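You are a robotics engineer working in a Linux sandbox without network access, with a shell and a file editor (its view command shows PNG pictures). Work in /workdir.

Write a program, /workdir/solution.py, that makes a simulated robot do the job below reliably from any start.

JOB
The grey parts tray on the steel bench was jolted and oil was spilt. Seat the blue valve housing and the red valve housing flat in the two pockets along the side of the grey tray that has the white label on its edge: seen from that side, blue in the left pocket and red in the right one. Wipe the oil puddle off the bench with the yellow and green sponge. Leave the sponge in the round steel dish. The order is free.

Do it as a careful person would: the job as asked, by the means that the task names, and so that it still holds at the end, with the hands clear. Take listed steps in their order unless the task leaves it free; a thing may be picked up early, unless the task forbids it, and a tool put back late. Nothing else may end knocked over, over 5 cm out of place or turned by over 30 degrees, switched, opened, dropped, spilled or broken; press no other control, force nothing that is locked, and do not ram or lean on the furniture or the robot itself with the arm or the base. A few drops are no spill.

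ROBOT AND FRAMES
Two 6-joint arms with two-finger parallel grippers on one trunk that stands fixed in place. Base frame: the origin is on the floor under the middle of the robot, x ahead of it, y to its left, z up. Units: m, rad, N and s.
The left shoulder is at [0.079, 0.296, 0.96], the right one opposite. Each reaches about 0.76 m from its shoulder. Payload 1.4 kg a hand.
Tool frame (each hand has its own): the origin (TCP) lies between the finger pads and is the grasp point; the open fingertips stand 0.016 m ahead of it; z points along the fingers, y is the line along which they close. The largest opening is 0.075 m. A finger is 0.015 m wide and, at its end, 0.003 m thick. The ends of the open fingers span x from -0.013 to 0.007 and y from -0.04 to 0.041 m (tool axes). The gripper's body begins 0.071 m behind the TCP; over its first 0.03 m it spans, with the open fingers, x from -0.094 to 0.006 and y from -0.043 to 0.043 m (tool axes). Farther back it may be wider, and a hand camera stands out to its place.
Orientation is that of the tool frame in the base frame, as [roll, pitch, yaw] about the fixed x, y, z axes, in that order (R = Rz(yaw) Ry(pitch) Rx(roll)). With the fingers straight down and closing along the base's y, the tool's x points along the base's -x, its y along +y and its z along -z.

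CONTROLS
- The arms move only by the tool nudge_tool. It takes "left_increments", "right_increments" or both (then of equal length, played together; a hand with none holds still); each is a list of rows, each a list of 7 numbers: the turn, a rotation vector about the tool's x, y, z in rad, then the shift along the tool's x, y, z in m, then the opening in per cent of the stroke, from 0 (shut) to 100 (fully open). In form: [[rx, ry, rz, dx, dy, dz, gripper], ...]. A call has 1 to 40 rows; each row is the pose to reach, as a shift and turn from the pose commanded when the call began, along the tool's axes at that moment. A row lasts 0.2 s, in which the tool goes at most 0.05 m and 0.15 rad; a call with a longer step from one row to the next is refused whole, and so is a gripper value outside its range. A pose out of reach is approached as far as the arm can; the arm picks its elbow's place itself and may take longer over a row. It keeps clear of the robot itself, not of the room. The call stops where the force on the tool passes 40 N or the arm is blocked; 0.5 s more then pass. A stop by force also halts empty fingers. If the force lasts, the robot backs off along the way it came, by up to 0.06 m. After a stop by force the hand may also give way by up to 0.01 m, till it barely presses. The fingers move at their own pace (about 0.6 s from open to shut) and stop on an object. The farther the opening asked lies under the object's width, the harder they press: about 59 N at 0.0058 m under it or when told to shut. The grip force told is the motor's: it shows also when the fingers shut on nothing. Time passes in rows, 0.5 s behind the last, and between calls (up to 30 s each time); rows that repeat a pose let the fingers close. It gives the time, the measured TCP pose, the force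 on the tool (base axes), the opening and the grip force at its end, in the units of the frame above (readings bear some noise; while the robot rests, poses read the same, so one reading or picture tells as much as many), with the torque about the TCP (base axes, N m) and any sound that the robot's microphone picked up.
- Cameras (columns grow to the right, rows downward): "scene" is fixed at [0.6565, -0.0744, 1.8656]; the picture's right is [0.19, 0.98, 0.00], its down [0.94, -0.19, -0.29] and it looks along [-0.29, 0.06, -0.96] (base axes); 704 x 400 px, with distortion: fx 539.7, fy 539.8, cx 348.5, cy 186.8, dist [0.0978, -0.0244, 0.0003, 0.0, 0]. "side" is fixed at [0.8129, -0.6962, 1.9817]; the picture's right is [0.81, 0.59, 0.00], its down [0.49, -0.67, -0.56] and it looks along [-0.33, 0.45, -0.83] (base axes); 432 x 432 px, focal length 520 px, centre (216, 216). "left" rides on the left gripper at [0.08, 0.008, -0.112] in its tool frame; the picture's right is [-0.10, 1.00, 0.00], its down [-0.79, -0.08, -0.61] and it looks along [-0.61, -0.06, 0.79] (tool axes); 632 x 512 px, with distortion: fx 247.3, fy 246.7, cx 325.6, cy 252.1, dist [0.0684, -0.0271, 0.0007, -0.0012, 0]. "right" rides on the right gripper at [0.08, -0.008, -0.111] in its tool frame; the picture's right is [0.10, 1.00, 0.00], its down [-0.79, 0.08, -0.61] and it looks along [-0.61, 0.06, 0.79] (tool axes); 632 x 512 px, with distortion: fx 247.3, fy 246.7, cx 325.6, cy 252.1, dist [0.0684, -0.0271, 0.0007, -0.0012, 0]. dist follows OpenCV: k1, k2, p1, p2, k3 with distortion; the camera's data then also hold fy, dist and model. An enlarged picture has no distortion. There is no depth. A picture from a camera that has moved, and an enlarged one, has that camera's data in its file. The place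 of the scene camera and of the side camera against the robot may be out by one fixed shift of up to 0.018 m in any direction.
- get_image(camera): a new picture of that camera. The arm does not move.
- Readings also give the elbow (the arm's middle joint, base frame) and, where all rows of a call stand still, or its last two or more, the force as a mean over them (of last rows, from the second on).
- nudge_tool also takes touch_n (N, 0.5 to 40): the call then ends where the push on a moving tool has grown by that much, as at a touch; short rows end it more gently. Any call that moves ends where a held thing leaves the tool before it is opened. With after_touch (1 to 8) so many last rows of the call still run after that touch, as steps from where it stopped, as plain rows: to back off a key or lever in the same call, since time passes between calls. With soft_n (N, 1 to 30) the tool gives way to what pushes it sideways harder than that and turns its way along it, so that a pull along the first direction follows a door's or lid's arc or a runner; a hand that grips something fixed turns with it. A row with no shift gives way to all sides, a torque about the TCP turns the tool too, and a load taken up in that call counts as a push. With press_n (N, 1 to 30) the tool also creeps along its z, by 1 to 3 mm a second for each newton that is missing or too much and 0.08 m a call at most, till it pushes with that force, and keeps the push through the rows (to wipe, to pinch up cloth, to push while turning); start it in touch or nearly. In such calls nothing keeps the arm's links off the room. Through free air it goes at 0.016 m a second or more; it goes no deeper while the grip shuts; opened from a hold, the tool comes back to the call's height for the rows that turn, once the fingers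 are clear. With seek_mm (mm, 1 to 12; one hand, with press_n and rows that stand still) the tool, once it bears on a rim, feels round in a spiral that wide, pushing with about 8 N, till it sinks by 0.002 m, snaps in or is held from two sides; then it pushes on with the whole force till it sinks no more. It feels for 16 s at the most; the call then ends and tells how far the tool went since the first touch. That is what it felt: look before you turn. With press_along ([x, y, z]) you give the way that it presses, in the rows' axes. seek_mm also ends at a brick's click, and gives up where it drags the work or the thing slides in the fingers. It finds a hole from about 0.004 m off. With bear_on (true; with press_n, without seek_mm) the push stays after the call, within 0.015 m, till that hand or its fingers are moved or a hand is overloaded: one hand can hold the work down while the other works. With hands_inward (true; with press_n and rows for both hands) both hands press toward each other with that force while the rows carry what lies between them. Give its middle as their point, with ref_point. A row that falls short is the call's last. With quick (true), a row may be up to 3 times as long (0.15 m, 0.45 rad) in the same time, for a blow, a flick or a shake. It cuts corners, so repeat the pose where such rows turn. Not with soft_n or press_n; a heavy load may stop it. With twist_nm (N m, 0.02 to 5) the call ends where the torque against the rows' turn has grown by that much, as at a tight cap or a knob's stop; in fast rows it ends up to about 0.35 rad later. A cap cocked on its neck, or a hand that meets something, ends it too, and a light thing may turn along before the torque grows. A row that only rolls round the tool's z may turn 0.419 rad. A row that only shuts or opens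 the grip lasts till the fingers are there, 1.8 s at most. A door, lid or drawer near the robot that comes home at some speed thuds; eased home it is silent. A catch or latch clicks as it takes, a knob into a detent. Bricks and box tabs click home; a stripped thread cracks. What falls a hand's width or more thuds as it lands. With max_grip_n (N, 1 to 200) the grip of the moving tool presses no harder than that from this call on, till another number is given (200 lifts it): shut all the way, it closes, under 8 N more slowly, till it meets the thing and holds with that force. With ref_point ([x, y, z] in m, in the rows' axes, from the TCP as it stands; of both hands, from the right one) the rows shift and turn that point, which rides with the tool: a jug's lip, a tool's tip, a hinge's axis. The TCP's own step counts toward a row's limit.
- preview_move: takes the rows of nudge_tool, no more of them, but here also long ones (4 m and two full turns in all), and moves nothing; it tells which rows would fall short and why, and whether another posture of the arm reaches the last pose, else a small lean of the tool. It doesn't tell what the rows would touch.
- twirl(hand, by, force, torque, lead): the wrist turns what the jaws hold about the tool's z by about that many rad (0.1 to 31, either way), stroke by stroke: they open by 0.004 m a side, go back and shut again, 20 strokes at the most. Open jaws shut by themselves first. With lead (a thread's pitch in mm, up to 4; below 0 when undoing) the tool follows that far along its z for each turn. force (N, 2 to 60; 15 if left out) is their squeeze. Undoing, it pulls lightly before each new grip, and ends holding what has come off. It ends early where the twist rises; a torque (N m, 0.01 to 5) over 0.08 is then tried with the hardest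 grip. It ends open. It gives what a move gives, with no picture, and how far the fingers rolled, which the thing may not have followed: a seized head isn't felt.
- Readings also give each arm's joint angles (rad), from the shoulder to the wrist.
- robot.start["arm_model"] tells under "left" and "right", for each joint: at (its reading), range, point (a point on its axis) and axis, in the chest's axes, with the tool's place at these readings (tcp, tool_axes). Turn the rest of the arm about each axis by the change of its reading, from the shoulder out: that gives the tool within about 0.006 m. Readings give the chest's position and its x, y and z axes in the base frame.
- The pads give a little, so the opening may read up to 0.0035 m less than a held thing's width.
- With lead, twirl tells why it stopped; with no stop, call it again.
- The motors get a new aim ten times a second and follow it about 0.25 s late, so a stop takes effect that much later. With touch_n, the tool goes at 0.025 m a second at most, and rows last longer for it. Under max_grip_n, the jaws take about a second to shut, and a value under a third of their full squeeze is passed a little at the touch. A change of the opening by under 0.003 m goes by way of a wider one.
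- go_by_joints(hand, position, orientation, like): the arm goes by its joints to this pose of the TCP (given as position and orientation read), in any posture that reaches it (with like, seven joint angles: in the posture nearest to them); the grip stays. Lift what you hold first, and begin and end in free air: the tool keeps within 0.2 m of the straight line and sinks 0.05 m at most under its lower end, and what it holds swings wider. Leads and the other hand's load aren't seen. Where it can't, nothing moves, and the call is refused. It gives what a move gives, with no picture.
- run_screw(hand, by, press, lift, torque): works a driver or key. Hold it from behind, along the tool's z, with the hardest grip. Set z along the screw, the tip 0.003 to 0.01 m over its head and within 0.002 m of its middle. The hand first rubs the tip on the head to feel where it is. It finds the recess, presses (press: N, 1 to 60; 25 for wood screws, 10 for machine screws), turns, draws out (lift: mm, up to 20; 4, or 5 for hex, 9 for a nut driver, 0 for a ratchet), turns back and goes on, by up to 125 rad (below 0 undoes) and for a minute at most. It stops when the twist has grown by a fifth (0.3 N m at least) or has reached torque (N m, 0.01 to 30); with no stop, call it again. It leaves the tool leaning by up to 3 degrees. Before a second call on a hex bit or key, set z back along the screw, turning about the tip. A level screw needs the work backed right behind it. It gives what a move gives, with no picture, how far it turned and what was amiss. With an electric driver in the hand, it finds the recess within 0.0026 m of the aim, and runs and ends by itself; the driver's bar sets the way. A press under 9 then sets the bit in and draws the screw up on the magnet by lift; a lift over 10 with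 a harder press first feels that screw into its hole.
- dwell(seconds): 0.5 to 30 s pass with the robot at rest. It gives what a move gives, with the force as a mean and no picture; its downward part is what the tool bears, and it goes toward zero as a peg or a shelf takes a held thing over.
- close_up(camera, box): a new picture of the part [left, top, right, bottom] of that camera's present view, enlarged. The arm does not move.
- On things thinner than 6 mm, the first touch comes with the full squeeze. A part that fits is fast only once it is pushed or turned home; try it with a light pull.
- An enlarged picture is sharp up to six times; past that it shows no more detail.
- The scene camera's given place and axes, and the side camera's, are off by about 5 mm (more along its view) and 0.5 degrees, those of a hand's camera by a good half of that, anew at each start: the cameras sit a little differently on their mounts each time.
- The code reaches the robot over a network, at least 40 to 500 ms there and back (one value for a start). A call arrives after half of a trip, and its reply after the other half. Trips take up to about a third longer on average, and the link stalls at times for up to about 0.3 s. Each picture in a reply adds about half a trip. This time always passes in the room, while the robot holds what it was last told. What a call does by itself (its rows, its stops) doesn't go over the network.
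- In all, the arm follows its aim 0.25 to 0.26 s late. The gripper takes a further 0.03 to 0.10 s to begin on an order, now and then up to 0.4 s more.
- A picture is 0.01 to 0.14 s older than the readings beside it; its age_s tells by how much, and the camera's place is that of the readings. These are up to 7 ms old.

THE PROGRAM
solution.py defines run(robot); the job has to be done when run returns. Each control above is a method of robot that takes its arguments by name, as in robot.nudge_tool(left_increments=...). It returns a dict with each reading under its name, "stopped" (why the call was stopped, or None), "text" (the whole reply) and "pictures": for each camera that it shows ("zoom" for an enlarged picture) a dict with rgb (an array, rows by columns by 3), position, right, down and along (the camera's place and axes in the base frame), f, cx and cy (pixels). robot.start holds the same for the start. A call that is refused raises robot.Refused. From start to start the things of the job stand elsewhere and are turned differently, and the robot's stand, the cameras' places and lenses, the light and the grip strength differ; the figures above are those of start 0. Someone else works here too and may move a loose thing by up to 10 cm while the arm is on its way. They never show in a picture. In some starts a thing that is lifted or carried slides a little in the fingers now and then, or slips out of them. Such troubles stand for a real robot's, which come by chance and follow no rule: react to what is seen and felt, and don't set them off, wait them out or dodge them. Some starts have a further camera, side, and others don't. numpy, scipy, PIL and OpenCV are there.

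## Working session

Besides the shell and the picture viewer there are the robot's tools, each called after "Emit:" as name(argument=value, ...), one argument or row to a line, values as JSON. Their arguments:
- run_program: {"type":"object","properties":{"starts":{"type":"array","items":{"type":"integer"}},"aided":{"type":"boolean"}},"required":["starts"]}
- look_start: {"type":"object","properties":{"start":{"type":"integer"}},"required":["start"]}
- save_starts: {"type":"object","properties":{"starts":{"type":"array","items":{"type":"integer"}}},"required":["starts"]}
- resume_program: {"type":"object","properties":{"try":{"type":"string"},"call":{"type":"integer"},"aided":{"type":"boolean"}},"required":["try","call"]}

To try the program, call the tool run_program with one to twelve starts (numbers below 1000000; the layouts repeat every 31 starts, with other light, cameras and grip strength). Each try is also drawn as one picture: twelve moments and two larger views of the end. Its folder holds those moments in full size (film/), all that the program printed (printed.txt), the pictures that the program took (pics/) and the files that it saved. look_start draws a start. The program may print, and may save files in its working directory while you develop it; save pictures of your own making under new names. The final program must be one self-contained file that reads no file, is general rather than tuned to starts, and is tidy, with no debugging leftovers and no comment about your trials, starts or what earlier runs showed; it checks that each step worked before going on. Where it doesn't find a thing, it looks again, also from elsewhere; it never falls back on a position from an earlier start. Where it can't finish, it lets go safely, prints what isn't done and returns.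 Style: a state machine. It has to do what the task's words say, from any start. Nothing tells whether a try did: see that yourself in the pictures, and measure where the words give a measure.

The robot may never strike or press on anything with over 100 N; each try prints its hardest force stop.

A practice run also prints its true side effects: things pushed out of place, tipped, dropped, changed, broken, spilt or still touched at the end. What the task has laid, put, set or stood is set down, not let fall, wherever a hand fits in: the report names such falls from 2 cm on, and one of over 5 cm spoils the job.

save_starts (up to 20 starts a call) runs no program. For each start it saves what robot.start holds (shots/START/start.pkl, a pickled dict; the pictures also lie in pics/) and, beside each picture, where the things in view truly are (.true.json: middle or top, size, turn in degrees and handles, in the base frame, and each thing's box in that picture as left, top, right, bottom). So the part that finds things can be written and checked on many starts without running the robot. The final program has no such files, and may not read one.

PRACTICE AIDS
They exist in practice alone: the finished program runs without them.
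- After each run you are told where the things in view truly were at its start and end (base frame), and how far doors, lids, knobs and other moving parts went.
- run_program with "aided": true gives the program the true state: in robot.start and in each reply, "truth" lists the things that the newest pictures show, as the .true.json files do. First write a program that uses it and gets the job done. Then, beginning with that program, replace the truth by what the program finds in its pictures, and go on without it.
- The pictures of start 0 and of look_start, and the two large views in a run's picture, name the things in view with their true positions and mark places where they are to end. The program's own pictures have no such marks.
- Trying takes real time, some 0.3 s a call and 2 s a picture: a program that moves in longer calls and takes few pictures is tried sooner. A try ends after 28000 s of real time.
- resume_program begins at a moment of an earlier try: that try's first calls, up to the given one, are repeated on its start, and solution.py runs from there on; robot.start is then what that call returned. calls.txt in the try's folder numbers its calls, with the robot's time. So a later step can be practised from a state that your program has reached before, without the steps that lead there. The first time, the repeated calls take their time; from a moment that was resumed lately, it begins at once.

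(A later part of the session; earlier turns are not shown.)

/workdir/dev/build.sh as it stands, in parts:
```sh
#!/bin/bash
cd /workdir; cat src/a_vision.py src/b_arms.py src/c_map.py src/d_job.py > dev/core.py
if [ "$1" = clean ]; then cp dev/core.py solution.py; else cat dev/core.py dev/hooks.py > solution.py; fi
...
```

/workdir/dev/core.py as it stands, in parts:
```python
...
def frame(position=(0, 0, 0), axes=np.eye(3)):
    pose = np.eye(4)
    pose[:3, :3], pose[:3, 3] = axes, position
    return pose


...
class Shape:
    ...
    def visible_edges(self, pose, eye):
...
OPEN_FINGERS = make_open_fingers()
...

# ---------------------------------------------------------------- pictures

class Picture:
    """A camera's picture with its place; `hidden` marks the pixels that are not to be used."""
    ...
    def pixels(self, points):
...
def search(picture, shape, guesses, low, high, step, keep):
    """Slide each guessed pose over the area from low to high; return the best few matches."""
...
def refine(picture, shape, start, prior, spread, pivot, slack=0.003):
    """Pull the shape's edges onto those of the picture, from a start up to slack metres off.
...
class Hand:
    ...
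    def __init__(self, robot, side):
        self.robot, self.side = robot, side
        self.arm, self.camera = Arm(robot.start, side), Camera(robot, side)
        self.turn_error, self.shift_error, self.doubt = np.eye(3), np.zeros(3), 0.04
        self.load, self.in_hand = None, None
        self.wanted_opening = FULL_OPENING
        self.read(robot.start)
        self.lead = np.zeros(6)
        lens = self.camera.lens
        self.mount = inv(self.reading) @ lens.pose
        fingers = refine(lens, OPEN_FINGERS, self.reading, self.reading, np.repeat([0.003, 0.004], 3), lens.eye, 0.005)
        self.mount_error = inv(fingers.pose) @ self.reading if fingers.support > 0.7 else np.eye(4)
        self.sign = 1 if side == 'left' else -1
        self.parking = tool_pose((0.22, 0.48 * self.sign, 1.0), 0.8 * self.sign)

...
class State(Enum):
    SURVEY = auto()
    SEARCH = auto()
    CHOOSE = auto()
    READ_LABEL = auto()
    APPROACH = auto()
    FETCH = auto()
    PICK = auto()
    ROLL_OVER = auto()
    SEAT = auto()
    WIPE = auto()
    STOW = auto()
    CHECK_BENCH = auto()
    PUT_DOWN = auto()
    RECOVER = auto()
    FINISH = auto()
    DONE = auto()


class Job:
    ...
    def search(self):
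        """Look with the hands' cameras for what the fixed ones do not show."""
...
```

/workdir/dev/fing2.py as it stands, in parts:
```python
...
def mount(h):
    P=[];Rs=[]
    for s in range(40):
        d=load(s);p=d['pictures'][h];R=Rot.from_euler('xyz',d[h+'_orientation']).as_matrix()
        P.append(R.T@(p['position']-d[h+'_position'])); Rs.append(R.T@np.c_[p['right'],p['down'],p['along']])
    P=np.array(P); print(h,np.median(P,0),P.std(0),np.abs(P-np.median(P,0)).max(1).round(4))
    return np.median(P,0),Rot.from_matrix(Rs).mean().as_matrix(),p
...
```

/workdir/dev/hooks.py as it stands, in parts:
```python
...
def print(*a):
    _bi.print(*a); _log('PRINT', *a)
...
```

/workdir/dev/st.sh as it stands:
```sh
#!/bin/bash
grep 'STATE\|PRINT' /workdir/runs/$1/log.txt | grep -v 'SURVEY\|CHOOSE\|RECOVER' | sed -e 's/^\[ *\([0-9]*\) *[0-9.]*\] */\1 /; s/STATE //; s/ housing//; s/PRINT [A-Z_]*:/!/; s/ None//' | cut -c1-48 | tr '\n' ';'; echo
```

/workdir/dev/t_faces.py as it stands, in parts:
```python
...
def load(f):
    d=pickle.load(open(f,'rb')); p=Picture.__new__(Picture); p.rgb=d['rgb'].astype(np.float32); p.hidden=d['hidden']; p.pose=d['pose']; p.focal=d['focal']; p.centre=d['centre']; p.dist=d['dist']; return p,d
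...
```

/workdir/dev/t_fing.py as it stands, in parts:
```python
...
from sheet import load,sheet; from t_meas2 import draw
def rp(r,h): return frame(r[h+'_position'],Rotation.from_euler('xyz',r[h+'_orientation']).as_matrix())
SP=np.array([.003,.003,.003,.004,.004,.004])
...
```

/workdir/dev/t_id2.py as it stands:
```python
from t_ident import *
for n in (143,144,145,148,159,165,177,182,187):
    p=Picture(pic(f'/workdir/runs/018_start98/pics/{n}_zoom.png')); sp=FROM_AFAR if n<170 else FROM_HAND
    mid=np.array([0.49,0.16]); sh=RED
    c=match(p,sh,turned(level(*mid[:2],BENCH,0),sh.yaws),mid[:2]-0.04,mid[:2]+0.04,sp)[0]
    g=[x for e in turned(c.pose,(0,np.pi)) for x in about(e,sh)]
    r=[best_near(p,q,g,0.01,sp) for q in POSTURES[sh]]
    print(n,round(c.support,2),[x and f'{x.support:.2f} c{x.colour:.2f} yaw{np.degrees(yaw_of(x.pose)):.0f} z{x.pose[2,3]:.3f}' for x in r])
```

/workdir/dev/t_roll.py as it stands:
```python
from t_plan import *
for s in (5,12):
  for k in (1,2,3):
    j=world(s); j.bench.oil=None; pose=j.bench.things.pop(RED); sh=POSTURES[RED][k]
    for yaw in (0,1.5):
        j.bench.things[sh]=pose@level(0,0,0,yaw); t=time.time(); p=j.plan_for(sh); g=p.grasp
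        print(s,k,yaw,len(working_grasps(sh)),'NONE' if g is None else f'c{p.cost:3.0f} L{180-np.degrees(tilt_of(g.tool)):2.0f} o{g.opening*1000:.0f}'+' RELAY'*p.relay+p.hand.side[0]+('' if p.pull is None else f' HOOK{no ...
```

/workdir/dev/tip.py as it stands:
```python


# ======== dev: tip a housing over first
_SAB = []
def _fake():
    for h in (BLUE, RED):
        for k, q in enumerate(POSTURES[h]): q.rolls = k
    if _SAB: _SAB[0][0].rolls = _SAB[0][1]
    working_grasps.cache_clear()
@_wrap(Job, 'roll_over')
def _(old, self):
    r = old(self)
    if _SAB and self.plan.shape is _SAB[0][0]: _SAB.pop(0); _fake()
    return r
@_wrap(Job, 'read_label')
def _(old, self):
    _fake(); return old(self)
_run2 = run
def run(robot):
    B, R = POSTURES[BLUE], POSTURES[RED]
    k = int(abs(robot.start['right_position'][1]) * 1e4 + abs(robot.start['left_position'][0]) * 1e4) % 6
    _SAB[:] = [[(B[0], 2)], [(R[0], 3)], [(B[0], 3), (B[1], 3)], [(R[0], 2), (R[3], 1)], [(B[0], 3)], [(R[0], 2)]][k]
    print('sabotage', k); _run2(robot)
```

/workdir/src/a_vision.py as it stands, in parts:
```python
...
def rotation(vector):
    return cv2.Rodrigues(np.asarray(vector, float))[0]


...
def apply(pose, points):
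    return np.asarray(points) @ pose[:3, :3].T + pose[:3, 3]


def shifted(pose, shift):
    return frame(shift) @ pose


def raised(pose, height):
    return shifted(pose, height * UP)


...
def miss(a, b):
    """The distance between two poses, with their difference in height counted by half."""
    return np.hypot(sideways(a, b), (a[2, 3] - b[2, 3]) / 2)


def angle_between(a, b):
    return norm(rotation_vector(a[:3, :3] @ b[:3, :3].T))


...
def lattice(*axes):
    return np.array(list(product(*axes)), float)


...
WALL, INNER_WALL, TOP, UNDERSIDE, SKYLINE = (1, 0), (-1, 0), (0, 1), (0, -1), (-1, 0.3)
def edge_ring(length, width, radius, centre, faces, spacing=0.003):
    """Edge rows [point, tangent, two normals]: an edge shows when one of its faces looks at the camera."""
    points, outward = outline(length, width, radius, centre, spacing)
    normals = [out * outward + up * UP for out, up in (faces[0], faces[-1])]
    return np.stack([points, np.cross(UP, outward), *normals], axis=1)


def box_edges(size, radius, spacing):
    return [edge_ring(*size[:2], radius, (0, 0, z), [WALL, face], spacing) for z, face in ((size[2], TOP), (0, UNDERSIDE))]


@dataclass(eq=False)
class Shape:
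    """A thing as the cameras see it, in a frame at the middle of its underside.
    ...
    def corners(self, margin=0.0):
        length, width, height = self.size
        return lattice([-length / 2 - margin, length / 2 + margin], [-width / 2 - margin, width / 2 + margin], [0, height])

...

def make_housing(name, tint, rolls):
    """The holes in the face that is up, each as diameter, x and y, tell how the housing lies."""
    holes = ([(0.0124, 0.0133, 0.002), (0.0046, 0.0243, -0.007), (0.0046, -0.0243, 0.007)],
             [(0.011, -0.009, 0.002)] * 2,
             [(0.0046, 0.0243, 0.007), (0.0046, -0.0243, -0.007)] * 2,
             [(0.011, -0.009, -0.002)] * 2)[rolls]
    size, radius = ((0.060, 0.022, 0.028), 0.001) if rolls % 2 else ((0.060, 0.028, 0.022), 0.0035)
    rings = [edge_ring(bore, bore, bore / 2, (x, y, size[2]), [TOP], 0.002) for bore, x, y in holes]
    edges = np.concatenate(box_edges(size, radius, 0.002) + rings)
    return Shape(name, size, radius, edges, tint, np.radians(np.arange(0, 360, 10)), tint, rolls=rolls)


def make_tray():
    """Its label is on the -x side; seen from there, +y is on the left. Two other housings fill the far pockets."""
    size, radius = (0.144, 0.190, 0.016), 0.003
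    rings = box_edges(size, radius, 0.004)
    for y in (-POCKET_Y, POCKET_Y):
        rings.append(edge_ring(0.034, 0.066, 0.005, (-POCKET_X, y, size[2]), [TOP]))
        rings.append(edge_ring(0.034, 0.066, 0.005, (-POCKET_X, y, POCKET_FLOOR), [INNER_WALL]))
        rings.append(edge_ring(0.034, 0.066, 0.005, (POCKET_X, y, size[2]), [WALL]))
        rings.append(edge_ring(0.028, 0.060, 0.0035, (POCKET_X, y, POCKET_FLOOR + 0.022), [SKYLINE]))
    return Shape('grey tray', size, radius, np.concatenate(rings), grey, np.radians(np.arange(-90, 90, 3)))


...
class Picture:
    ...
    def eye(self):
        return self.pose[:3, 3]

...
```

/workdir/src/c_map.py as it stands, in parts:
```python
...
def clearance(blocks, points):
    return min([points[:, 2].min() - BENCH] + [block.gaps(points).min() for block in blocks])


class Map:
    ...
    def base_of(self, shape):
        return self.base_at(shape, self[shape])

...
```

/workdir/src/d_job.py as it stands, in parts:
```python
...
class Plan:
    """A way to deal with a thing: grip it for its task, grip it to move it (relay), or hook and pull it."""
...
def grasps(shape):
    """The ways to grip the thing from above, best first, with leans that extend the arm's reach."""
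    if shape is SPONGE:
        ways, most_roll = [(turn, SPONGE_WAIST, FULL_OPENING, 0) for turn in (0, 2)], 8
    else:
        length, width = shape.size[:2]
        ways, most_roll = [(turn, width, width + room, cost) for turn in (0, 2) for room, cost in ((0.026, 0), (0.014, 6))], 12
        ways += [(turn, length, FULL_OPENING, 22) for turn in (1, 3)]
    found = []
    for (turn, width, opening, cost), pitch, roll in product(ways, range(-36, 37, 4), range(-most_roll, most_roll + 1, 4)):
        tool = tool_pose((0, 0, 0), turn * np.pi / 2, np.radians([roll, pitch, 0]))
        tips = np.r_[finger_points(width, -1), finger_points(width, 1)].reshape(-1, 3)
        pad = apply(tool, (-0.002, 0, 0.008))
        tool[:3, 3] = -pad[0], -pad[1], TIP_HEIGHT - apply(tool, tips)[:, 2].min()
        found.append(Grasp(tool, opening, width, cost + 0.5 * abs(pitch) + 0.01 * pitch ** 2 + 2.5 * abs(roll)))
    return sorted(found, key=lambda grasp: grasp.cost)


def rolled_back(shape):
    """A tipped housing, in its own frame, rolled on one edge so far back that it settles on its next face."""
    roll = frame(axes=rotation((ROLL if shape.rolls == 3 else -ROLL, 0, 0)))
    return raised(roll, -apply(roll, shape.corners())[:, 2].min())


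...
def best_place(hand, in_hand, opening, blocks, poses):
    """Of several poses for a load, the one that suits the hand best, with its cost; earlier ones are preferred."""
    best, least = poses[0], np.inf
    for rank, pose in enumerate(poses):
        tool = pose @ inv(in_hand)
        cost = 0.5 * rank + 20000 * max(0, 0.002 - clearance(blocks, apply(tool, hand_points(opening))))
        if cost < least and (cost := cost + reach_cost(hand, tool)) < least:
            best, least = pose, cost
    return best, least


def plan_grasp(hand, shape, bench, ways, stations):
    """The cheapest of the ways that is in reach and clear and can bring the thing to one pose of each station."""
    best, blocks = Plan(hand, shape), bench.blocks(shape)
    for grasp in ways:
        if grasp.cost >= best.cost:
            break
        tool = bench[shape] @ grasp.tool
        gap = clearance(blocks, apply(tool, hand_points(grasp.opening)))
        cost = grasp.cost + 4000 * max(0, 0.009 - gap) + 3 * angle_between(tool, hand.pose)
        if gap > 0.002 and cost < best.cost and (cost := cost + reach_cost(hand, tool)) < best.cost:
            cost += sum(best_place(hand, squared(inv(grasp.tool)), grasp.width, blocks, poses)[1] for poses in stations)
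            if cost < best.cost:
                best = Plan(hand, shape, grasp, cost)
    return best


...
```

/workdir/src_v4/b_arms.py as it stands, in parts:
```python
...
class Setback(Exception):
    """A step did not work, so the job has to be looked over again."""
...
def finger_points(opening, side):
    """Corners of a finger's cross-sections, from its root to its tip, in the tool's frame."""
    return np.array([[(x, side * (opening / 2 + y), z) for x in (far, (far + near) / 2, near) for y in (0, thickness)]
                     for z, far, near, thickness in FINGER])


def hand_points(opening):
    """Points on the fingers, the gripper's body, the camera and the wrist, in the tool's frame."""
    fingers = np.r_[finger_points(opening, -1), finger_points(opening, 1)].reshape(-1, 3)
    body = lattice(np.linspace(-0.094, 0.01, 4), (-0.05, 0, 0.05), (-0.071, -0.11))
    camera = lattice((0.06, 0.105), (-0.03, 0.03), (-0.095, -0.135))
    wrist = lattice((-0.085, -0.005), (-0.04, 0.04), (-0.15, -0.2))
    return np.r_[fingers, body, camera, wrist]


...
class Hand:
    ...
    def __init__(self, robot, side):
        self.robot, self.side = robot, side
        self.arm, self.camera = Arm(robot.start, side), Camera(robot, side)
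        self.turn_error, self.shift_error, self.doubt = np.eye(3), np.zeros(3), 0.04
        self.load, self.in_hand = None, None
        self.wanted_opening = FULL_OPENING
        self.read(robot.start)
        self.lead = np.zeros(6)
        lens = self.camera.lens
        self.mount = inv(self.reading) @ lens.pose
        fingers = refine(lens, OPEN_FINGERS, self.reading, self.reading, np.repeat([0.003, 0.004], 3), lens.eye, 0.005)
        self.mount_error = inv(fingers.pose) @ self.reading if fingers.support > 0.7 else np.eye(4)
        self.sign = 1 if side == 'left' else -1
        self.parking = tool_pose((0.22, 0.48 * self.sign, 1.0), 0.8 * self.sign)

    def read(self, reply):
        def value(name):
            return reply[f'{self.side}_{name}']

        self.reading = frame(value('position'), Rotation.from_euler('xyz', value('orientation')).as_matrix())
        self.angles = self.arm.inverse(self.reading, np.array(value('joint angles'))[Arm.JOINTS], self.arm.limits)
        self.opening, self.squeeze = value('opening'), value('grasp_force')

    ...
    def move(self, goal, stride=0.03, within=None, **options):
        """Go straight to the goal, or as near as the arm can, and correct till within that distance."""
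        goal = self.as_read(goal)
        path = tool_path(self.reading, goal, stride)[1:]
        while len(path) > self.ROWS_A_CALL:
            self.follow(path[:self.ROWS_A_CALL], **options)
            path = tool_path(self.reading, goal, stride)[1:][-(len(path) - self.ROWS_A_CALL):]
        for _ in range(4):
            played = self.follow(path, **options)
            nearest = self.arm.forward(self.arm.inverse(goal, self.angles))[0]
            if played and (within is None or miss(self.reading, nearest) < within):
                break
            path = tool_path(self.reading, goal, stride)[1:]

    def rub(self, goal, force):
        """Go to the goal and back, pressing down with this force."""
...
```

Emit:
save_starts(
  starts=[98,107,108,105,96,93],
)

```text
shots/98: start.pkl, pics/000_scene.true.json, pics/000_right.true.json, pics/000_left.true.json, pics/000_side.true.json
shots/107: start.pkl, pics/000_scene.true.json, pics/000_right.true.json, pics/000_left.true.json, pics/000_side.true.json
shots/108: start.pkl, pics/000_scene.true.json, pics/000_right.true.json, pics/000_left.true.json, pics/000_side.true.json
shots/105: start.pkl, pics/000_scene.true.json, pics/000_right.true.json, pics/000_left.true.json, pics/000_side.true.json
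shots/96: start.pkl, pics/000_scene.true.json, pics/000_right.true.json, pics/000_left.true.json, pics/000_side.true.json
shots/93: start.pkl, pics/000_scene.true.json, pics/000_right.true.json, pics/000_left.true.json, pics/000_side.true.json
```

```bash
cd /workdir/dev; cat > t_mount.py <<'E'
from core import *
import pickle, glob, sys
ims=[]; rows=[]
for f in sorted(glob.glob('/workdir/shots/*/start.pkl')):
    st=pickle.load(open(f,'rb')); s=int(f.split('/')[-2])
    for side in ('left','right'):
        lens=Picture(st['pictures'][side]); reading=frame(st[side+'_position'],Rotation.from_euler('xyz',st[side+'_orientation']).as_matrix())
        fit=refine(lens,OPEN_FINGERS,reading,reading,np.repeat([0.003,0.004],3),lens.eye,0.005)
        e=inv(fit.pose)@reading
        rows.append((round(float(fit.support),2),s,side,(e[:3,3]*1000).round(1).tolist(),st[side+'_opening']))
        if fit.support<0.75 or s==98:
            im=np.clip(lens.rgb*1.6,0,255).astype(np.uint8); im=cv2.resize(im,None,fx=2,fy=2)
            for u in lens.pixels(OPEN_FINGERS.visible_edges(fit.pose,lens.eye)[0]): cv2.circle(im,tuple(np.round(u*2+.5).astype(int).tolist()),1,(255,0,255),-1)
            cv2.putText(im,f'{s} {side}',(380,420),0,0.7,(255,255,0),2); ims.append(im[390:750,360:940])
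for r in sorted(rows)[:14]: print(r)
print(np.std([r[3] for r in rows],axis=0), len(rows))
ims=(ims*2)[:4]
cv2.imwrite('/workdir/view/mount.png',np.vstack([np.hstack(ims[:2]),np.hstack(ims[2:])])[...,::-1])
E
python3 t_mount.py
```

```text
(0.54, 98, 'left', [-0.0, -0.9, -0.7], 0.075)
(0.8, 19, 'right', [0.3, 0.6, -1.1], 0.0749)
(0.8, 38, 'right', [2.9, -3.7, 0.7], 0.0749)
(0.81, 3, 'left', [0.1, -3.3, -1.6], 0.075)
(0.81, 14, 'left', [1.0, -0.6, 0.2], 0.0749)
(0.81, 35, 'left', [2.7, 0.9, -4.1], 0.075)
(0.82, 16, 'left', [3.2, -0.2, -3.5], 0.0749)
(0.82, 17, 'left', [-1.6, 4.5, -0.6], 0.0751)
(0.82, 23, 'left', [1.3, 2.0, 0.6], 0.0749)
(0.82, 30, 'left', [-3.9, -3.7, 1.6], 0.075)
(0.82, 30, 'right', [2.6, -0.1, -2.9], 0.075)
(0.82, 32, 'left', [-0.1, 3.9, 4.3], 0.0749)
(0.82, 105, 'right', [-2.1, -0.8, 3.8], 0.0751)
(0.82, 107, 'left', [-0.8, 1.5, 0.6], 0.0751)
[2.54583688 2.03054737 2.63313439] 92
```

View /workdir/view/mount.png

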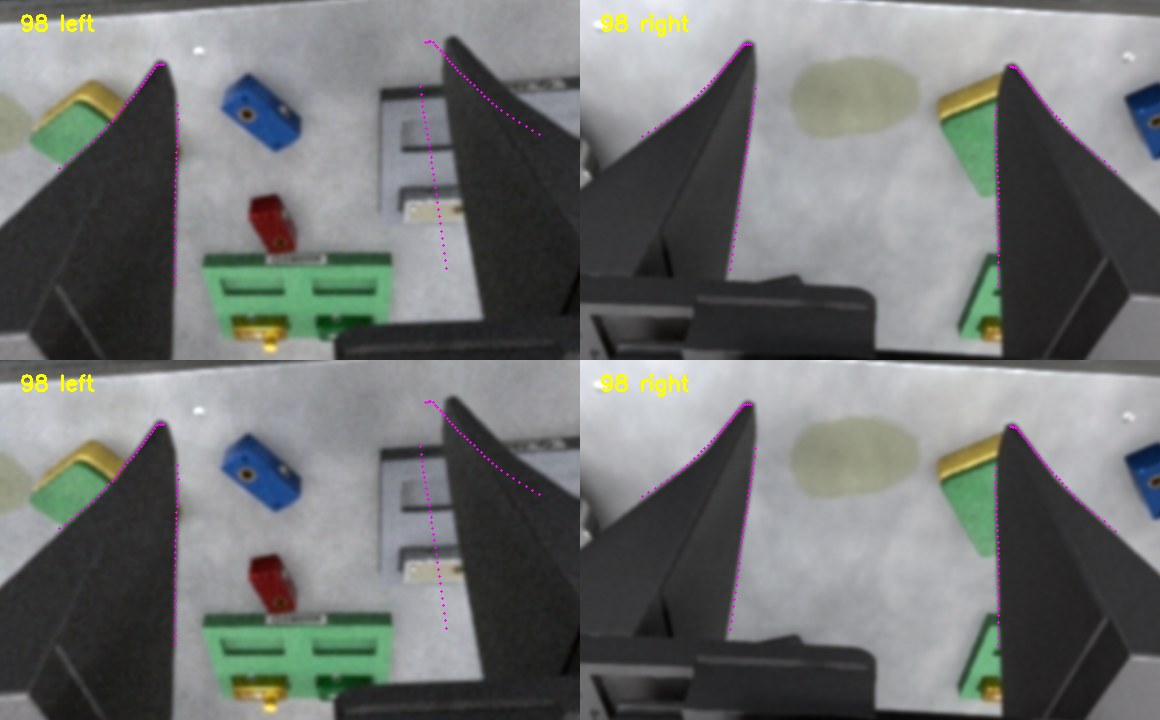

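```bash
cd /workdir; cat > dev/sub.py <<'E'
A,B,C,D=('/workdir/src/'+n for n in ('a_vision.py','b_arms.py','c_map.py','d_job.py'))
def sub(path, old, new):
    s=open(path).read(); assert s.count(old)==1, (path, old, s.count(old)); open(path,'w').write(s.replace(old,new))
E
cd dev; python3 - <<'E'
from sub import *
s=open(A).read(); i=s.index('def make_housing'); j=s.index('def make_tray')
open(A,'w').write(s[:i]+'''def make_housing(name, tint, rolls):
    """The housing, tipped over by so many quarter turns; its holes tell which face is up."""
    forms = [((0.060, 0.028, 0.022), 0.0035), ((0.060, 0.022, 0.028), 0.001)] * 2
    holes = ([(0.0124, 0.0133, 0.002), (0.0046, 0.0243, -0.007), (0.0046, -0.0243, 0.007)], [(0.011, -0.009, 0.002)],
             [(0.0046, 0.0243, 0.007), (0.0046, -0.0243, -0.007)], [(0.011, -0.009, -0.002)])
    size, radius = forms[rolls]
    faces = []
    for face in range(4) if rolls % 2 else (0, 2):
        (length, width, height), corner = forms[face]
        rings = [edge_ring(length, width, corner, (0, 0, height / 2), [WALL, TOP], 0.002)]
        rings += [edge_ring(bore, bore, bore / 2, (x, y, height / 2), [TOP], 0.002 if face == 0 else 0.001) for bore, x, y in holes[face]]
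        faces.append(np.concatenate(rings) @ rotation(((rolls - face) * np.pi / 2, 0, 0)).T)
    edges = np.concatenate(faces)
    edges[:, 0, 2] += size[2] / 2
    return Shape(name, size, radius, edges, tint, np.radians(np.arange(0, 360, 10)), tint, rolls=rolls)


'''+s[j:])
sub(A,'''def box_edges(size, radius, spacing):
    return [edge_ring(*size[:2], radius, (0, 0, z), [WALL, face], spacing) for z, face in ((size[2], TOP), (0, UNDERSIDE))]


''','')
sub(A,'''    rings = box_edges(size, radius, 0.004)
''','''    rings = [edge_ring(*size[:2], radius, (0, 0, z), [WALL, face], 0.004) for z, face in ((size[2], TOP), (0, UNDERSIDE))]
''')
sub(B,'''def hand_points(opening):
    """Points on the fingers, the gripper's body, the camera and the wrist, in the tool's frame."""
    fingers = np.r_[finger_points(opening, -1), finger_points(opening, 1)].reshape(-1, 3)
    body = lattice(np.linspace(-0.094, 0.01, 4), (-0.05, 0, 0.05), (-0.071, -0.11))
    camera = lattice((0.06, 0.105), (-0.03, 0.03), (-0.095, -0.135))
    wrist = lattice((-0.085, -0.005), (-0.04, 0.04), (-0.15, -0.2))
    return np.r_[fingers, body, camera, wrist]
''','''def both_fingers(opening):
    return np.r_[finger_points(opening, -1), finger_points(opening, 1)].reshape(-1, 3)


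def hand_points(opening):
    return np.r_[both_fingers(opening), HAND_BODY]


# Points on the gripper's body, the camera and the wrist, in the tool's frame.
HAND_BODY = np.r_[lattice((-0.094, -0.07, -0.03, 0.01), np.linspace(-0.05, 0.05, 6), [-0.071]),
                  lattice((-0.094, 0.01), (-0.05, 0, 0.05), [-0.11]),
                  lattice((0.06, 0.105), (-0.03, 0, 0.03), (-0.095, -0.135)),
                  lattice((-0.085, -0.005), (-0.04, 0.04), (-0.15, -0.2))]
''')
sub(B,'''        lens = self.camera.lens
        self.mount = inv(self.reading) @ lens.pose
        fingers = refine(lens, OPEN_FINGERS, self.reading, self.reading, np.repeat([0.003, 0.004], 3), lens.eye, 0.005)
        self.mount_error = inv(fingers.pose) @ self.reading if fingers.support > 0.7 else np.eye(4)
''','''        self.mount, self.mount_error = inv(self.reading) @ self.camera.lens.pose, self.find_mount_error()
''')
sub(B,'''    def read(self, reply):
''','''    def find_mount_error(self):
        """How the camera sits off its given place, from where it shows the open fingers."""
        lens, shifts = self.camera.lens, (0, -0.005, 0.005)
        fits = [refine(lens, OPEN_FINGERS, self.reading @ frame(shift), self.reading, np.repeat([0.003, 0.004], 3), lens.eye, 0.004)
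                for shift in lattice(shifts, shifts, shifts)]
        best = max(fits, key=lambda fit: fit.support)
        return inv(best.pose) @ self.reading if best.support > 0.7 else np.eye(4)

    def read(self, reply):
''')
sub(B,'''            if played and (within is None or miss(self.reading, nearest) < within):
                break
''','''            if played and (within is None or miss(self.reading, nearest) < within):
                break
            if played and self.reading[2, 3] > nearest[2, 3] + 0.014:
                raise Setback(f'something holds the {self.side} hand up')
''')
sub(D,'''        tips = np.r_[finger_points(width, -1), finger_points(width, 1)].reshape(-1, 3)
''','')
sub(D,'''TIP_HEIGHT - apply(tool, tips)[:, 2].min()''','''TIP_HEIGHT - apply(tool, both_fingers(width))[:, 2].min()''')
sub(D,'''    return raised(roll, -apply(roll, shape.corners())[:, 2].min())
''','''    corners = apply(roll, shape.corners())
    return shifted(roll, (0, -corners[:, 1].mean(), -corners[:, 2].min()))
''')
sub(D,'''        cost = 0.5 * rank + 20000 * max(0, 0.002 - clearance(blocks, apply(tool, hand_points(opening))))
''','''        fingers, body = (clearance(blocks, apply(tool, points)) for points in (both_fingers(opening), HAND_BODY))
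        cost = 0.5 * rank + 20000 * max(0, 0.002 - min(fingers, body)) + 800 * max(0, 0.024 - body)
''')
sub(D,'''        cost = grasp.cost + 4000 * max(0, 0.009 - gap) + 3 * angle_between(tool, hand.pose)
''','''        sight_lines = np.linspace(foot, (tool @ hand.mount)[:3, 3], 20)[1:8].reshape(-1, 3)
        view_blocked = bench.base_of(shape) is None and clearance(blocks, sight_lines) < 0
        cost = grasp.cost + 4000 * max(0, 0.009 - gap) + 45 * view_blocked + 3 * angle_between(tool, hand.pose)
''')
sub(D,'''    """The cheapest of the ways that is in reach and clear and can bring the thing to one pose of each station."""
    best, blocks = Plan(hand, shape), bench.blocks(shape)
''','''    """The cheapest of the ways that is in reach, clear and in view and can bring the thing to one pose of each station."""
    best, blocks, foot = Plan(hand, shape), bench.blocks(shape), apply(bench[shape], shape.corners()[::2])
''')
E
./build.sh; sed -i 's/^        fit=refine(lens,OPEN.*/        fit=max((refine(lens,OPEN_FINGERS,reading@frame(sh),reading,np.repeat([0.003,0.004],3),lens.eye,0.004) for sh in lattice(*[(0,-.005,.005)]*3)),key=lambda f:f.support); old=refine(lens,OPEN_FINGERS,reading,reading,np.repeat([0.003,0.004],3),lens.eye,0.005)/; s/,st\[side+._opening.\]))/,round(1000*distance(old.pose,fit.pose),1)))/' t_mount.py; echo "print(sorted((r[4],r[1]) for r in rows)[-8:])" >> t_mount.py; time python3 t_mount.py | sed -n '1,3p;15,16p'; python3 t_id2.py;  python3 t_roll.py
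```

```text
1798 solution.py
(0.8, 19, 'right', [0.2, 0.6, -1.2], np.float64(0.1))
(0.8, 38, 'right', [2.8, -3.7, 0.8], np.float64(0.0))
(0.81, 3, 'left', [0.1, -3.3, -1.6], np.float64(0.0))
[2.61797444 2.08373251 2.83502662] 92
[(np.float64(0.1), 22), (np.float64(0.1), 24), (np.float64(0.1), 28), (np.float64(0.1), 105), (np.float64(0.2), 14), (np.float64(0.2), 36), (np.float64(0.4), 33), (np.float64(12.3), 98)]
143 0.44 [None, '0.83 c0.90 yaw-26 z0.804', None, '0.79 c0.90 yaw-26 z0.803']
144 0.33 [None, '0.83 c0.90 yaw-26 z0.806', None, '0.80 c0.90 yaw-26 z0.804']
145 0.46 [None, '0.82 c0.90 yaw-26 z0.804', None, '0.79 c0.90 yaw-26 z0.803']
148 0.38 [None, '0.83 c0.90 yaw-26 z0.806', None, '0.79 c0.90 yaw-26 z0.804']
159 0.45 [None, None, None, None]
165 0.44 [None, None, None, None]
177 0.43 [None, '0.68 c0.78 yaw-25 z0.794', None, '0.61 c0.90 yaw156 z0.793']
182 0.44 [None, '0.80 c0.90 yaw-26 z0.802', None, '0.73 c0.90 yaw154 z0.802']
187 0.59 ['0.60 c0.75 yaw150 z0.794', '0.86 c0.61 yaw-26 z0.799', '0.67 c0.62 yaw153 z0.793', '0.78 c0.66 yaw154 z0.800']
5 1 0 28 c 30 L36 o75l 1.9 12
5 1 1.5 28 c 18 L36 o75l 1.0 10
5 2 0 28 c 28 L36 o75l 1.9 12
5 2 1.5 28 c 17 L36 o75l 0.6 10
5 3 0 28 c 51 L28 o48 RELAYl 14.0 12
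5 3 1.5 28 c 60 L27 o3l HOOK77 18.7 10
12 1 0 28 c 39 L34 o75l 0.5 18
12 1 1.5 28 c 43 L 4 o48 RELAYl 11.2 18
12 2 0 28 c 36 L34 o75l 0.4 19
12 2 1.5 28 c 42 L 6 o54 RELAYl 8.0 19
12 3 0 28 c 21 L32 o75l 0.6 18
12 3 1.5 28 c  6 L32 o75l 0.2 18
real	1m11.038s
user	1m0.762s
sys	0m0.382s
```

```bash
cd /workdir/dev; sed -i 's/0.002 if face == 0 else 0.001) for bore/0.002 if face == 0 else 0.0007) for bore/' ../src/a_vision.py; ./build.sh; python3 t_id2.py | cut -c1-110; cd ..; cat dev/tip.py >> solution.py
```

```text
1798 solution.py
143 0.44 [None, '0.80 c0.90 yaw-26 z0.806', None, '0.75 c0.90 yaw-26 z0.803']
144 0.33 [None, '0.82 c0.90 yaw-25 z0.803', None, '0.75 c0.90 yaw-26 z0.804']
145 0.46 [None, '0.82 c0.90 yaw-25 z0.804', None, '0.74 c0.90 yaw-26 z0.803']
148 0.38 [None, '0.80 c0.90 yaw-26 z0.807', None, '0.75 c0.90 yaw-26 z0.804']
159 0.45 [None, None, None, None]
165 0.44 [None, None, None, None]
177 0.43 [None, '0.67 c0.78 yaw-25 z0.794', None, '0.61 c0.78 yaw-26 z0.793']
182 0.44 [None, '0.79 c0.90 yaw-26 z0.802', None, '0.71 c0.90 yaw154 z0.802']
187 0.59 ['0.60 c0.75 yaw150 z0.794', '0.86 c0.61 yaw-26 z0.799', '0.62 c0.78 yaw150 z0.793', '0.76 c0.66 yaw1
```

Emit:
run_program(
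  starts=[98,111,115,121,122],
)

```text
start 98: the program ran to its end; ended at 283 s after 191 calls; force stops 0; side effects: none; picture: runs/021_start98/film.png
truly, at the start (base frame, m): valve housing middle [0.447, 0.097, 0.811], turned 36.0 degrees; grey tray first pocket top [0.474, 0.327, 0.808], turned -90.0 degrees; valve housing middle [0.58, 0.088, 0.811], turned -167.0 degrees; grey tray second pocket top [0.474, 0.233, 0.808], turned -90.0 degrees; sponge middle [0.466, -0.027, 0.816]; screw dish top [0.516, -0.407, 0.814], turned 167.0 degrees; part tray middle [0.51, 0.28, 0.808], turned -90.0 degrees; valve housing middle [0.546, 0.233, 0.819], turned -90.0 degrees; valve housing middle [0.546, 0.327, 0.819], turned -90.0 degrees; steel parts dish middle [0.516, -0.407, 0.821], turned 167.0 degrees; code reader middle [0.724, -0.199, 0.883], turned -160.0 degrees
truly, at the end (base frame, m): valve housing middle [0.474, 0.327, 0.819], turned -90.0 degrees; grey tray first pocket top [0.474, 0.327, 0.808], turned -90.0 degrees; valve housing middle [0.475, 0.232, 0.819], turned -90.0 degrees; grey tray second pocket top [0.474, 0.233, 0.808], turned -90.0 degrees; sponge middle [0.521, -0.408, 0.83]; screw dish top [0.516, -0.407, 0.814], turned 167.0 degrees; steel parts dish middle [0.516, -0.407, 0.821], turned 167.0 degrees; part tray middle [0.51, 0.28, 0.808], turned -90.0 degrees; valve housing middle [0.546, 0.327, 0.819], turned -90.0 degrees
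truly, parts that move: cell lamp switch turns from 0 (shut) to 90 (open) degrees: 90 at the start, 90 to 90 on the way, 90 at the end; start button slides from 0 (shut) to 4 (open) mm: -0 at the start, -0 to -0 on the way, -0 at the end; reset button slides from 0 (shut) to 4 (open) mm: -0 at the start, -0 to -0 on the way, -0 at the end; tools drawer slides from 0 (shut) to 400 (open) mm: 0 at the start, 0 to 0 on the way, 0 at the end; spares drawer slides from 0 (shut) to 400 (open) mm: 0 at the start, 0 to 0 on the way, 0 at the end; ultrasonic bath timer knob turns from 0 (shut) to 270 (open) degrees: 0 at the start, 0 to 0 on the way, 0 at the end
sabotage 1
SEAT: the red housing is not in the fingers
The job is done.
calls 191 clock 282.8 cpu 46

start 111: the program ran to its end; ended at 428 s after 248 calls; force stops 0; side effects: none; picture: runs/021_start111/film.png
truly, at the start (base frame, m): valve housing middle [0.388, 0.166, 0.811], turned -161.0 degrees; grey tray first pocket top [0.474, 0.377, 0.808], turned -90.0 degrees; valve housing middle [0.564, 0.159, 0.811], turned -148.0 degrees; grey tray second pocket top [0.474, 0.283, 0.808], turned -90.0 degrees; sponge middle [0.48, 0.066, 0.816]; screw dish top [0.494, -0.341, 0.814], turned -62.0 degrees; part tray middle [0.51, 0.33, 0.808], turned -90.0 degrees; valve housing middle [0.546, 0.283, 0.819], turned -90.0 degrees; valve housing middle [0.546, 0.377, 0.819], turned -90.0 degrees; steel parts dish middle [0.494, -0.341, 0.821], turned -62.0 degrees; part tray middle [0.712, 0.15, 0.808], turned -92.0 degrees
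truly, at the end (base frame, m): valve housing middle [0.475, 0.375, 0.819], turned -90.0 degrees; grey tray first pocket top [0.473, 0.375, 0.808], turned -90.0 degrees; valve housing middle [0.474, 0.281, 0.819], turned -90.0 degrees; grey tray second pocket top [0.473, 0.281, 0.808], turned -90.0 degrees; sponge middle [0.498, -0.342, 0.83]; screw dish top [0.494, -0.341, 0.814], turned -62.0 degrees; steel parts dish middle [0.494, -0.341, 0.821], turned -62.0 degrees; part tray middle [0.509, 0.328, 0.808], turned -90.0 degrees; valve housing middle [0.545, 0.374, 0.819], turned -90.0 degrees; valve housing middle [0.545, 0.28, 0.819], turned -90.0 degrees
truly, parts that move: cell lamp switch turns from 0 (shut) to 90 (open) degrees: 90 at the start, 90 to 90 on the way, 90 at the end; start button slides from 0 (shut) to 4 (open) mm: -0 at the start, -0 to -0 on the way, -0 at the end; reset button slides from 0 (shut) to 4 (open) mm: -0 at the start, -0 to -0 on the way, -0 at the end; tools drawer slides from 0 (shut) to 400 (open) mm: 0 at the start, 0 to 0 on the way, 0 at the end; ultrasonic bath power button slides from 0 (shut) to 2 (open) mm: -0 at the start, -0 to -0 on the way, -0 at the end
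sabotage 5
SEAT: the blue housing is not in the fingers
The job is done.
calls 248 clock 427.9 cpu 113

start 115: the program ran to its end; ended at 389 s after 225 calls; force stops 0; side effects: none; picture: runs/021_start115/film.png
truly, at the start (base frame, m): valve housing middle [0.401, 0.16, 0.811], turned 121.0 degrees; grey tray first pocket top [0.424, 0.377, 0.808], turned -90.0 degrees; valve housing middle [0.522, 0.158, 0.811], turned -105.0 degrees; grey tray second pocket top [0.424, 0.283, 0.808], turned -90.0 degrees; sponge middle [0.53, -0.027, 0.816]; screw dish top [0.472, -0.389, 0.814], turned -52.0 degrees; part tray middle [0.46, 0.33, 0.808], turned -90.0 degrees; valve housing middle [0.496, 0.377, 0.819], turned -90.0 degrees; valve housing middle [0.496, 0.283, 0.819], turned -90.0 degrees; steel parts dish middle [0.472, -0.389, 0.821], turned -52.0 degrees; code reader middle [0.674, -0.149, 0.883], turned -160.0 degrees; cell lamp switch middle [0.645, 0.532, 0.867], turned to 90.0 degrees (shut 0.0, open 90.0); start button middle [0.645, 0.582, 0.862], slid to -0.0 (shut 0.0, open 0.004)
truly, at the end (base frame, m): valve housing middle [0.424, 0.377, 0.819], turned -90.0 degrees; grey tray first pocket top [0.424, 0.377, 0.808], turned -90.0 degrees; valve housing middle [0.422, 0.282, 0.819], turned -90.0 degrees; grey tray second pocket top [0.424, 0.283, 0.808], turned -90.0 degrees; sponge middle [0.474, -0.387, 0.83]; screw dish top [0.472, -0.389, 0.814], turned -52.0 degrees; steel parts dish middle [0.472, -0.389, 0.821], turned -52.0 degrees; part tray middle [0.46, 0.33, 0.808], turned -90.0 degrees; valve housing middle [0.496, 0.377, 0.819], turned -90.0 degrees; valve housing middle [0.496, 0.283, 0.819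], turned -90.0 degrees
truly, parts that move: cell lamp switch turns from 0 (shut) to 90 (open) degrees: 90 at the start, 90 to 90 on the way, 90 at the end; start button slides from 0 (shut) to 4 (open) mm: -0 at the start, -0 to -0 on the way, -0 at the end; reset button slides from 0 (shut) to 4 (open) mm: -0 at the start, -0 to -0 on the way, -0 at the end; shuttle switch turns from 0 (shut) to 90 (open) degrees: 0 at the start, 0 to 0 on the way, 0 at the end; test button slides from 0 (shut) to 4 (open) mm: -0 at the start, -0 to -0 on the way, -0 at the end; parts scale tare button slides from 0 (shut) to 2 (open) mm: -0 at the start, -0 to -0 on the way, -0 at the end; tools drawer slides from 0 (shut) to 400 (open) mm: 0 at the start, 0 to 0 on the way, 0 at the end; spares drawer slides from 0 (shut) to 400 (open) mm: 0 at the start, 0 to 0 on the way, 0 at the end
sabotage 3
The job is done.
calls 225 clock 388.6 cpu 94

start 121: the program ran to its end; ended at 256 s after 165 calls; force stops 0; side effects: none; picture: runs/021_start121/film.png
truly, at the start (base frame, m): valve housing middle [0.441, 0.11, 0.811], turned -175.0 degrees; grey tray first pocket top [0.424, 0.327, 0.808], turned -90.0 degrees; valve housing middle [0.5, 0.11, 0.811], turned -90.0 degrees; grey tray second pocket top [0.424, 0.233, 0.808], turned -90.0 degrees; sponge middle [0.518, -0.034, 0.816]; screw dish top [0.399, -0.363, 0.814], turned 89.0 degrees; valve housing middle [0.496, 0.233, 0.819], turned -90.0 degrees; part tray middle [0.46, 0.28, 0.808], turned -90.0 degrees; valve housing middle [0.496, 0.327, 0.819], turned -90.0 degrees; steel parts dish middle [0.399, -0.363, 0.821], turned 89.0 degrees; part tray middle [0.662, 0.1, 0.808], turned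 -92.0 degrees; dust plug middle [0.698, 0.159, 0.835], turned -92.0 degrees; dust plug middle [0.695, 0.065, 0.835], turned -92.0 degrees; code reader middle [0.674, -0.199, 0.883], turned -160.0 degrees; valve housing middle [0.7, 0.146, 0.819], turned -92.0 degrees; valve housing middle [0.696, 0.052, 0.819], turned -92.0 degrees
truly, at the end (base frame, m): valve housing middle [0.424, 0.328, 0.819], turned -90.0 degrees; grey tray first pocket top [0.424, 0.327, 0.808], turned -90.0 degrees; valve housing middle [0.425, 0.231, 0.819], turned -90.0 degrees; grey tray second pocket top [0.424, 0.233, 0.808], turned -90.0 degrees; sponge middle [0.4, -0.363, 0.83]; screw dish top [0.399, -0.363, 0.814], turned 89.0 degrees; steel parts dish middle [0.399, -0.363, 0.821], turned 89.0 degrees; valve housing middle [0.496, 0.327, 0.819], turned -90.0 degrees; part tray middle [0.46, 0.28, 0.808], turned -90.0 degrees; valve housing middle [0.496, 0.233, 0.819], turned -90.0 degrees; tools drawer middle [0.483, -0.399, 0.647], slid to 0.0 (shut 0.0, open 0.4)
truly, parts that move: tools drawer slides from 0 (shut) to 400 (open) mm: 0 at the start, 0 to 0 on the way, 0 at the end; cell lamp switch turns from 0 (shut) to 90 (open) degrees: 90 at the start, 90 to 90 on the way, 90 at the end; start button slides from 0 (shut) to 4 (open) mm: -0 at the start, -0 to -0 on the way, -0 at the end; reset button slides from 0 (shut) to 4 (open) mm: -0 at the start, -0 to -0 on the way, -0 at the end; test button slides from 0 (shut) to 4 (open) mm: -0 at the start, -0 to -0 on the way, -0 at the end; spares drawer slides from 0 (shut) to 400 (open) mm: 0 at the start, 0 to 0 on the way, 0 at the end
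sabotage 4
The job is done.
calls 165 clock 255.5 cpu 49

start 122: the program ran to its end; ended at 342 s after 194 calls; force stops 0; side effects: none; picture: runs/021_start122/film.png
truly, at the start (base frame, m): valve housing middle [0.389, 0.076, 0.811], turned -80.0 degrees; grey tray first pocket top [0.424, 0.277, 0.808], turned -90.0 degrees; valve housing middle [0.541, 0.043, 0.811], turned -114.0 degrees; grey tray second pocket top [0.424, 0.183, 0.808], turned -90.0 degrees; sponge middle [0.414, -0.031, 0.816]; screw dish top [0.451, -0.487, 0.814], turned 100.0 degrees; part tray middle [0.46, 0.23, 0.808], turned -90.0 degrees; valve housing middle [0.496, 0.183, 0.819], turned -90.0 degrees; valve housing middle [0.496, 0.277, 0.819], turned -90.0 degrees; code reader middle [0.674, -0.249, 0.883], turned -160.0 degrees; steel parts dish middle [0.451, -0.487, 0.821], turned 100.0 degrees; part tray middle [0.662, 0.05, 0.808], turned -92.0 degrees; dust plug middle [0.698, 0.109, 0.835], turned -92.0 degrees; valve housing middle [0.7, 0.096, 0.819], turned -92.0 degrees
truly, at the end (base frame, m): valve housing middle [0.425, 0.281, 0.819], turned -91.0 degrees; grey tray first pocket top [0.425, 0.282, 0.808], turned -91.0 degrees; valve housing middle [0.423, 0.187, 0.819], turned -91.0 degrees; grey tray second pocket top [0.424, 0.188, 0.808], turned -91.0 degrees; sponge middle [0.451, -0.486, 0.83]; screw dish top [0.451, -0.487, 0.814], turned 100.0 degrees; steel parts dish middle [0.451, -0.487, 0.821], turned 100.0 degrees; valve housing middle [0.497, 0.28, 0.819], turned -91.0 degrees; part tray middle [0.461, 0.234, 0.808], turned -91.0 degrees; start button middle [0.645, 0.482, 0.862], slid to -0.0 (shut 0.0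, open 0.004); tools drawer middle [0.483, -0.449, 0.647], slid to 0.0 (shut 0.0, open 0.4); cell lamp switch middle [0.645, 0.432, 0.867], turned to 90.0 degrees (shut 0.0, open 90.0); valve housing middle [0.496, 0.186, 0.819], turned -91.0 degrees; reset button middle [0.645, 0.528, 0.862], slid to -0.0 (shut 0.0, open 0.004); shuttle switch middle [0.645, 0.582, 0.867], turned to 0.0 degrees (shut 0.0, open 90.0)
truly, parts that move: start button slides from 0 (shut) to 4 (open) mm: -0 at the start, -0 to -0 on the way, -0 at the end; cell lamp switch turns from 0 (shut) to 90 (open) degrees: 90 at the start, 90 to 90 on the way, 90 at the end; reset button slides from 0 (shut) to 4 (open) mm: -0 at the start, -0 to -0 on the way, -0 at the end; tools drawer slides from 0 (shut) to 400 (open) mm: 0 at the start, 0 to 0 on the way, 0 at the end; shuttle switch turns from 0 (shut) to 90 (open) degrees: 0 at the start, 0 to 0 on the way, 0 at the end; spares drawer slides from 0 (shut) to 400 (open) mm: 0 at the start, 0 to 0 on the way, 0 at the end; bench emergency stop slides from 0 (shut) to 7 (open) mm: 0 at the start, 0 to 0 on the way, 0 at the end
sabotage 2
The job is done.
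calls 194 clock 342.1 cpu 67
```

```bash
cd /workdir; for s in 98 111 115 121 122; do dev/st.sh 021_start$s | sed 's/APPROACH/A/g; s/PICK/P/g'; done; cat > dev/zmiss.py <<'E'
import glob,re,sys
for f in sorted(x for r in sys.argv[1:] for x in glob.glob(f'/workdir/runs/{r}_*/log.txt')):
    st=''
    for l in open(f):
        if 'STATE' in l: st=l.split('STATE')[1].strip()
        m=re.search(r' move (\w+) (\d+) .*miss \[([^\]]*)\].* F \[([^\]]*)\]',l)
        if m and 'press' not in l and 'stopped' not in l and float(m[3].split()[2])>6: print(f.split('/')[3],l[:5],st,m[2],m[3],'F',m[4])
E
python3 dev/zmiss.py 021; grep 'map grey' runs/021_start122/log.txt | cut -c1-70
```

```text
0 PRINT sabotage 1;9 READ_LABEL;12 A blue;18 P blue;24 SEAT blue;40 A red;48 P red;55 ROLL_OVER red;65 A red;73 P red;86 ROLL_OVER red;97 A red;104 P red;109 SEAT red;111 ! the red is not in the fingers;115 A sponge;119 P sponge;124 WIPE sponge;148 STOW sponge;156 CHECK_BENCH sponge;160 A red;167 P red;173 SEAT red;191 FINISH red;191 PRINT The job is done.;191 PRINT calls 191 clock 282.8 cpu 46;
0 PRINT sabotage 5;9 READ_LABEL;13 A blue;18 P blue;23 SEAT blue;25 ! the blue is not in the fingers;29 A blue;35 P blue;40 SEAT blue;56 A red;60 P red;66 PUT_DOWN red;74 A red;80 P red;87 ROLL_OVER red;97 A red;104 P red;140 ROLL_OVER red;150 A red;158 P red;163 SEAT red;183 A sponge;191 FETCH sponge;199 A sponge;203 P sponge;207 WIPE sponge;236 STOW sponge;244 CHECK_BENCH sponge;248 FINISH sponge;248 PRINT The job is done.;248 PRINT calls 248 clock 427.9 cpu 113;
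0 PRINT sabotage 3;8 READ_LABEL;11 A blue;15 P blue;21 SEAT blue;35 A red;39 P red;44 PUT_DOWN red;51 A red;56 P red;63 ROLL_OVER red;74 A red;80 P red;86 ROLL_OVER red;96 A red;101 P red;106 ROLL_OVER red;117 A red;123 P red;128 ROLL_OVER red;138 A red;143 P red;148 SEAT red;166 A sponge;177 FETCH sponge;184 A sponge;188 P sponge;192 WIPE sponge;213 STOW sponge;221 CHECK_BENCH sponge;225 FINISH sponge;225 PRINT The job is done.;225 PRINT calls 225 clock 388.6 cpu 94;
0 PRINT sabotage 4;9 READ_LABEL;12 A blue;18 P blue;24 ROLL_OVER blue;33 A red;40 P red;47 SEAT red;65 A blue;71 P blue;76 ROLL_OVER blue;86 A blue;90 P blue;96 SEAT blue;115 A sponge;121 FETCH sponge;127 A sponge;131 P sponge;135 WIPE sponge;153 STOW sponge;161 CHECK_BENCH sponge;165 FINISH sponge;165 PRINT The job is done.;165 PRINT calls 165 clock 255.5 cpu 49;
0 PRINT sabotage 2;9 READ_LABEL;12 A blue;18 P blue;23 ROLL_OVER blue;34 A sponge;38 P sponge;42 WIPE sponge;63 STOW sponge;71 CHECK_BENCH sponge;75 A blue;82 P blue;89 ROLL_OVER blue;100 A blue;106 P blue;111 ROLL_OVER blue;121 A blue;126 P blue;131 ROLL_OVER blue;141 A blue;146 P blue;152 SEAT blue;168 A red;173 P red;178 SEAT red;194 FINISH red;194 PRINT The job is done.;194 PRINT calls 194 clock 342.1 cpu 67;
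021_start111 [105  PICK red housing 4  1.1 -0.1  6.9 F -4.6, 0.5, 8.0
021_start111 [106  PICK red housing 1 1.3 0.1 6.4 F -2.7, 1.4, 8.4
021_start111 [110  PICK red housing 2 1.7 1.5 6.4 F -6.8, 0.8, 11.9
021_start115 [222  CHECK_BENCH sponge 11  2.8  0.7 10.1 F -6.7, -5.2, -2.6
021_start121 [ 27  ROLL_OVER blue housing 3  3.8  0.6 12.5 F -1.0, 2.6, 4.9
021_start122 [115  ROLL_OVER blue housing 3 0.4 1.6 8.1 F -0.3, 0.7, 2.5
021_start122 [135  ROLL_OVER blue housing 3 0.7 0.7 8.4 F -1.3, 0.3, 1.7
021_start98 [ 41  APPROACH red housing 18  3.6 -0.1  7.5 F -4.0, 0.7, 1.4
021_start98 [157  CHECK_BENCH sponge 10  3.6  2.3 10.6 F -1.1, -1.0, -0.9
[  9    7.8]    map grey tray 0 (445.9,237.2,800.0) yaw0.3 tilt0.0
[ 34   61.4]    map grey tray 0 (445.3,236.3,800.0) yaw0.2 tilt0.0
[ 75  141.9]    map grey tray 0 (445.3,236.3,800.0) yaw0.1 tilt0.0
[100  181.1]    map grey tray 0 (445.3,236.3,800.0) yaw0.1 tilt0.0
[121  216.1]    map grey tray 0 (445.3,236.3,800.0) yaw0.1 tilt0.0
[141  252.6]    map grey tray 0 (445.2,236.3,800.0) yaw0.2 tilt0.0
[168  291.4]    map grey tray 0 (445.4,236.3,800.0) yaw0.1 tilt0.0
[194  342.1]    map grey tray 0 (445.8,240.4,800.0) yaw-0.7 tilt0.0
```

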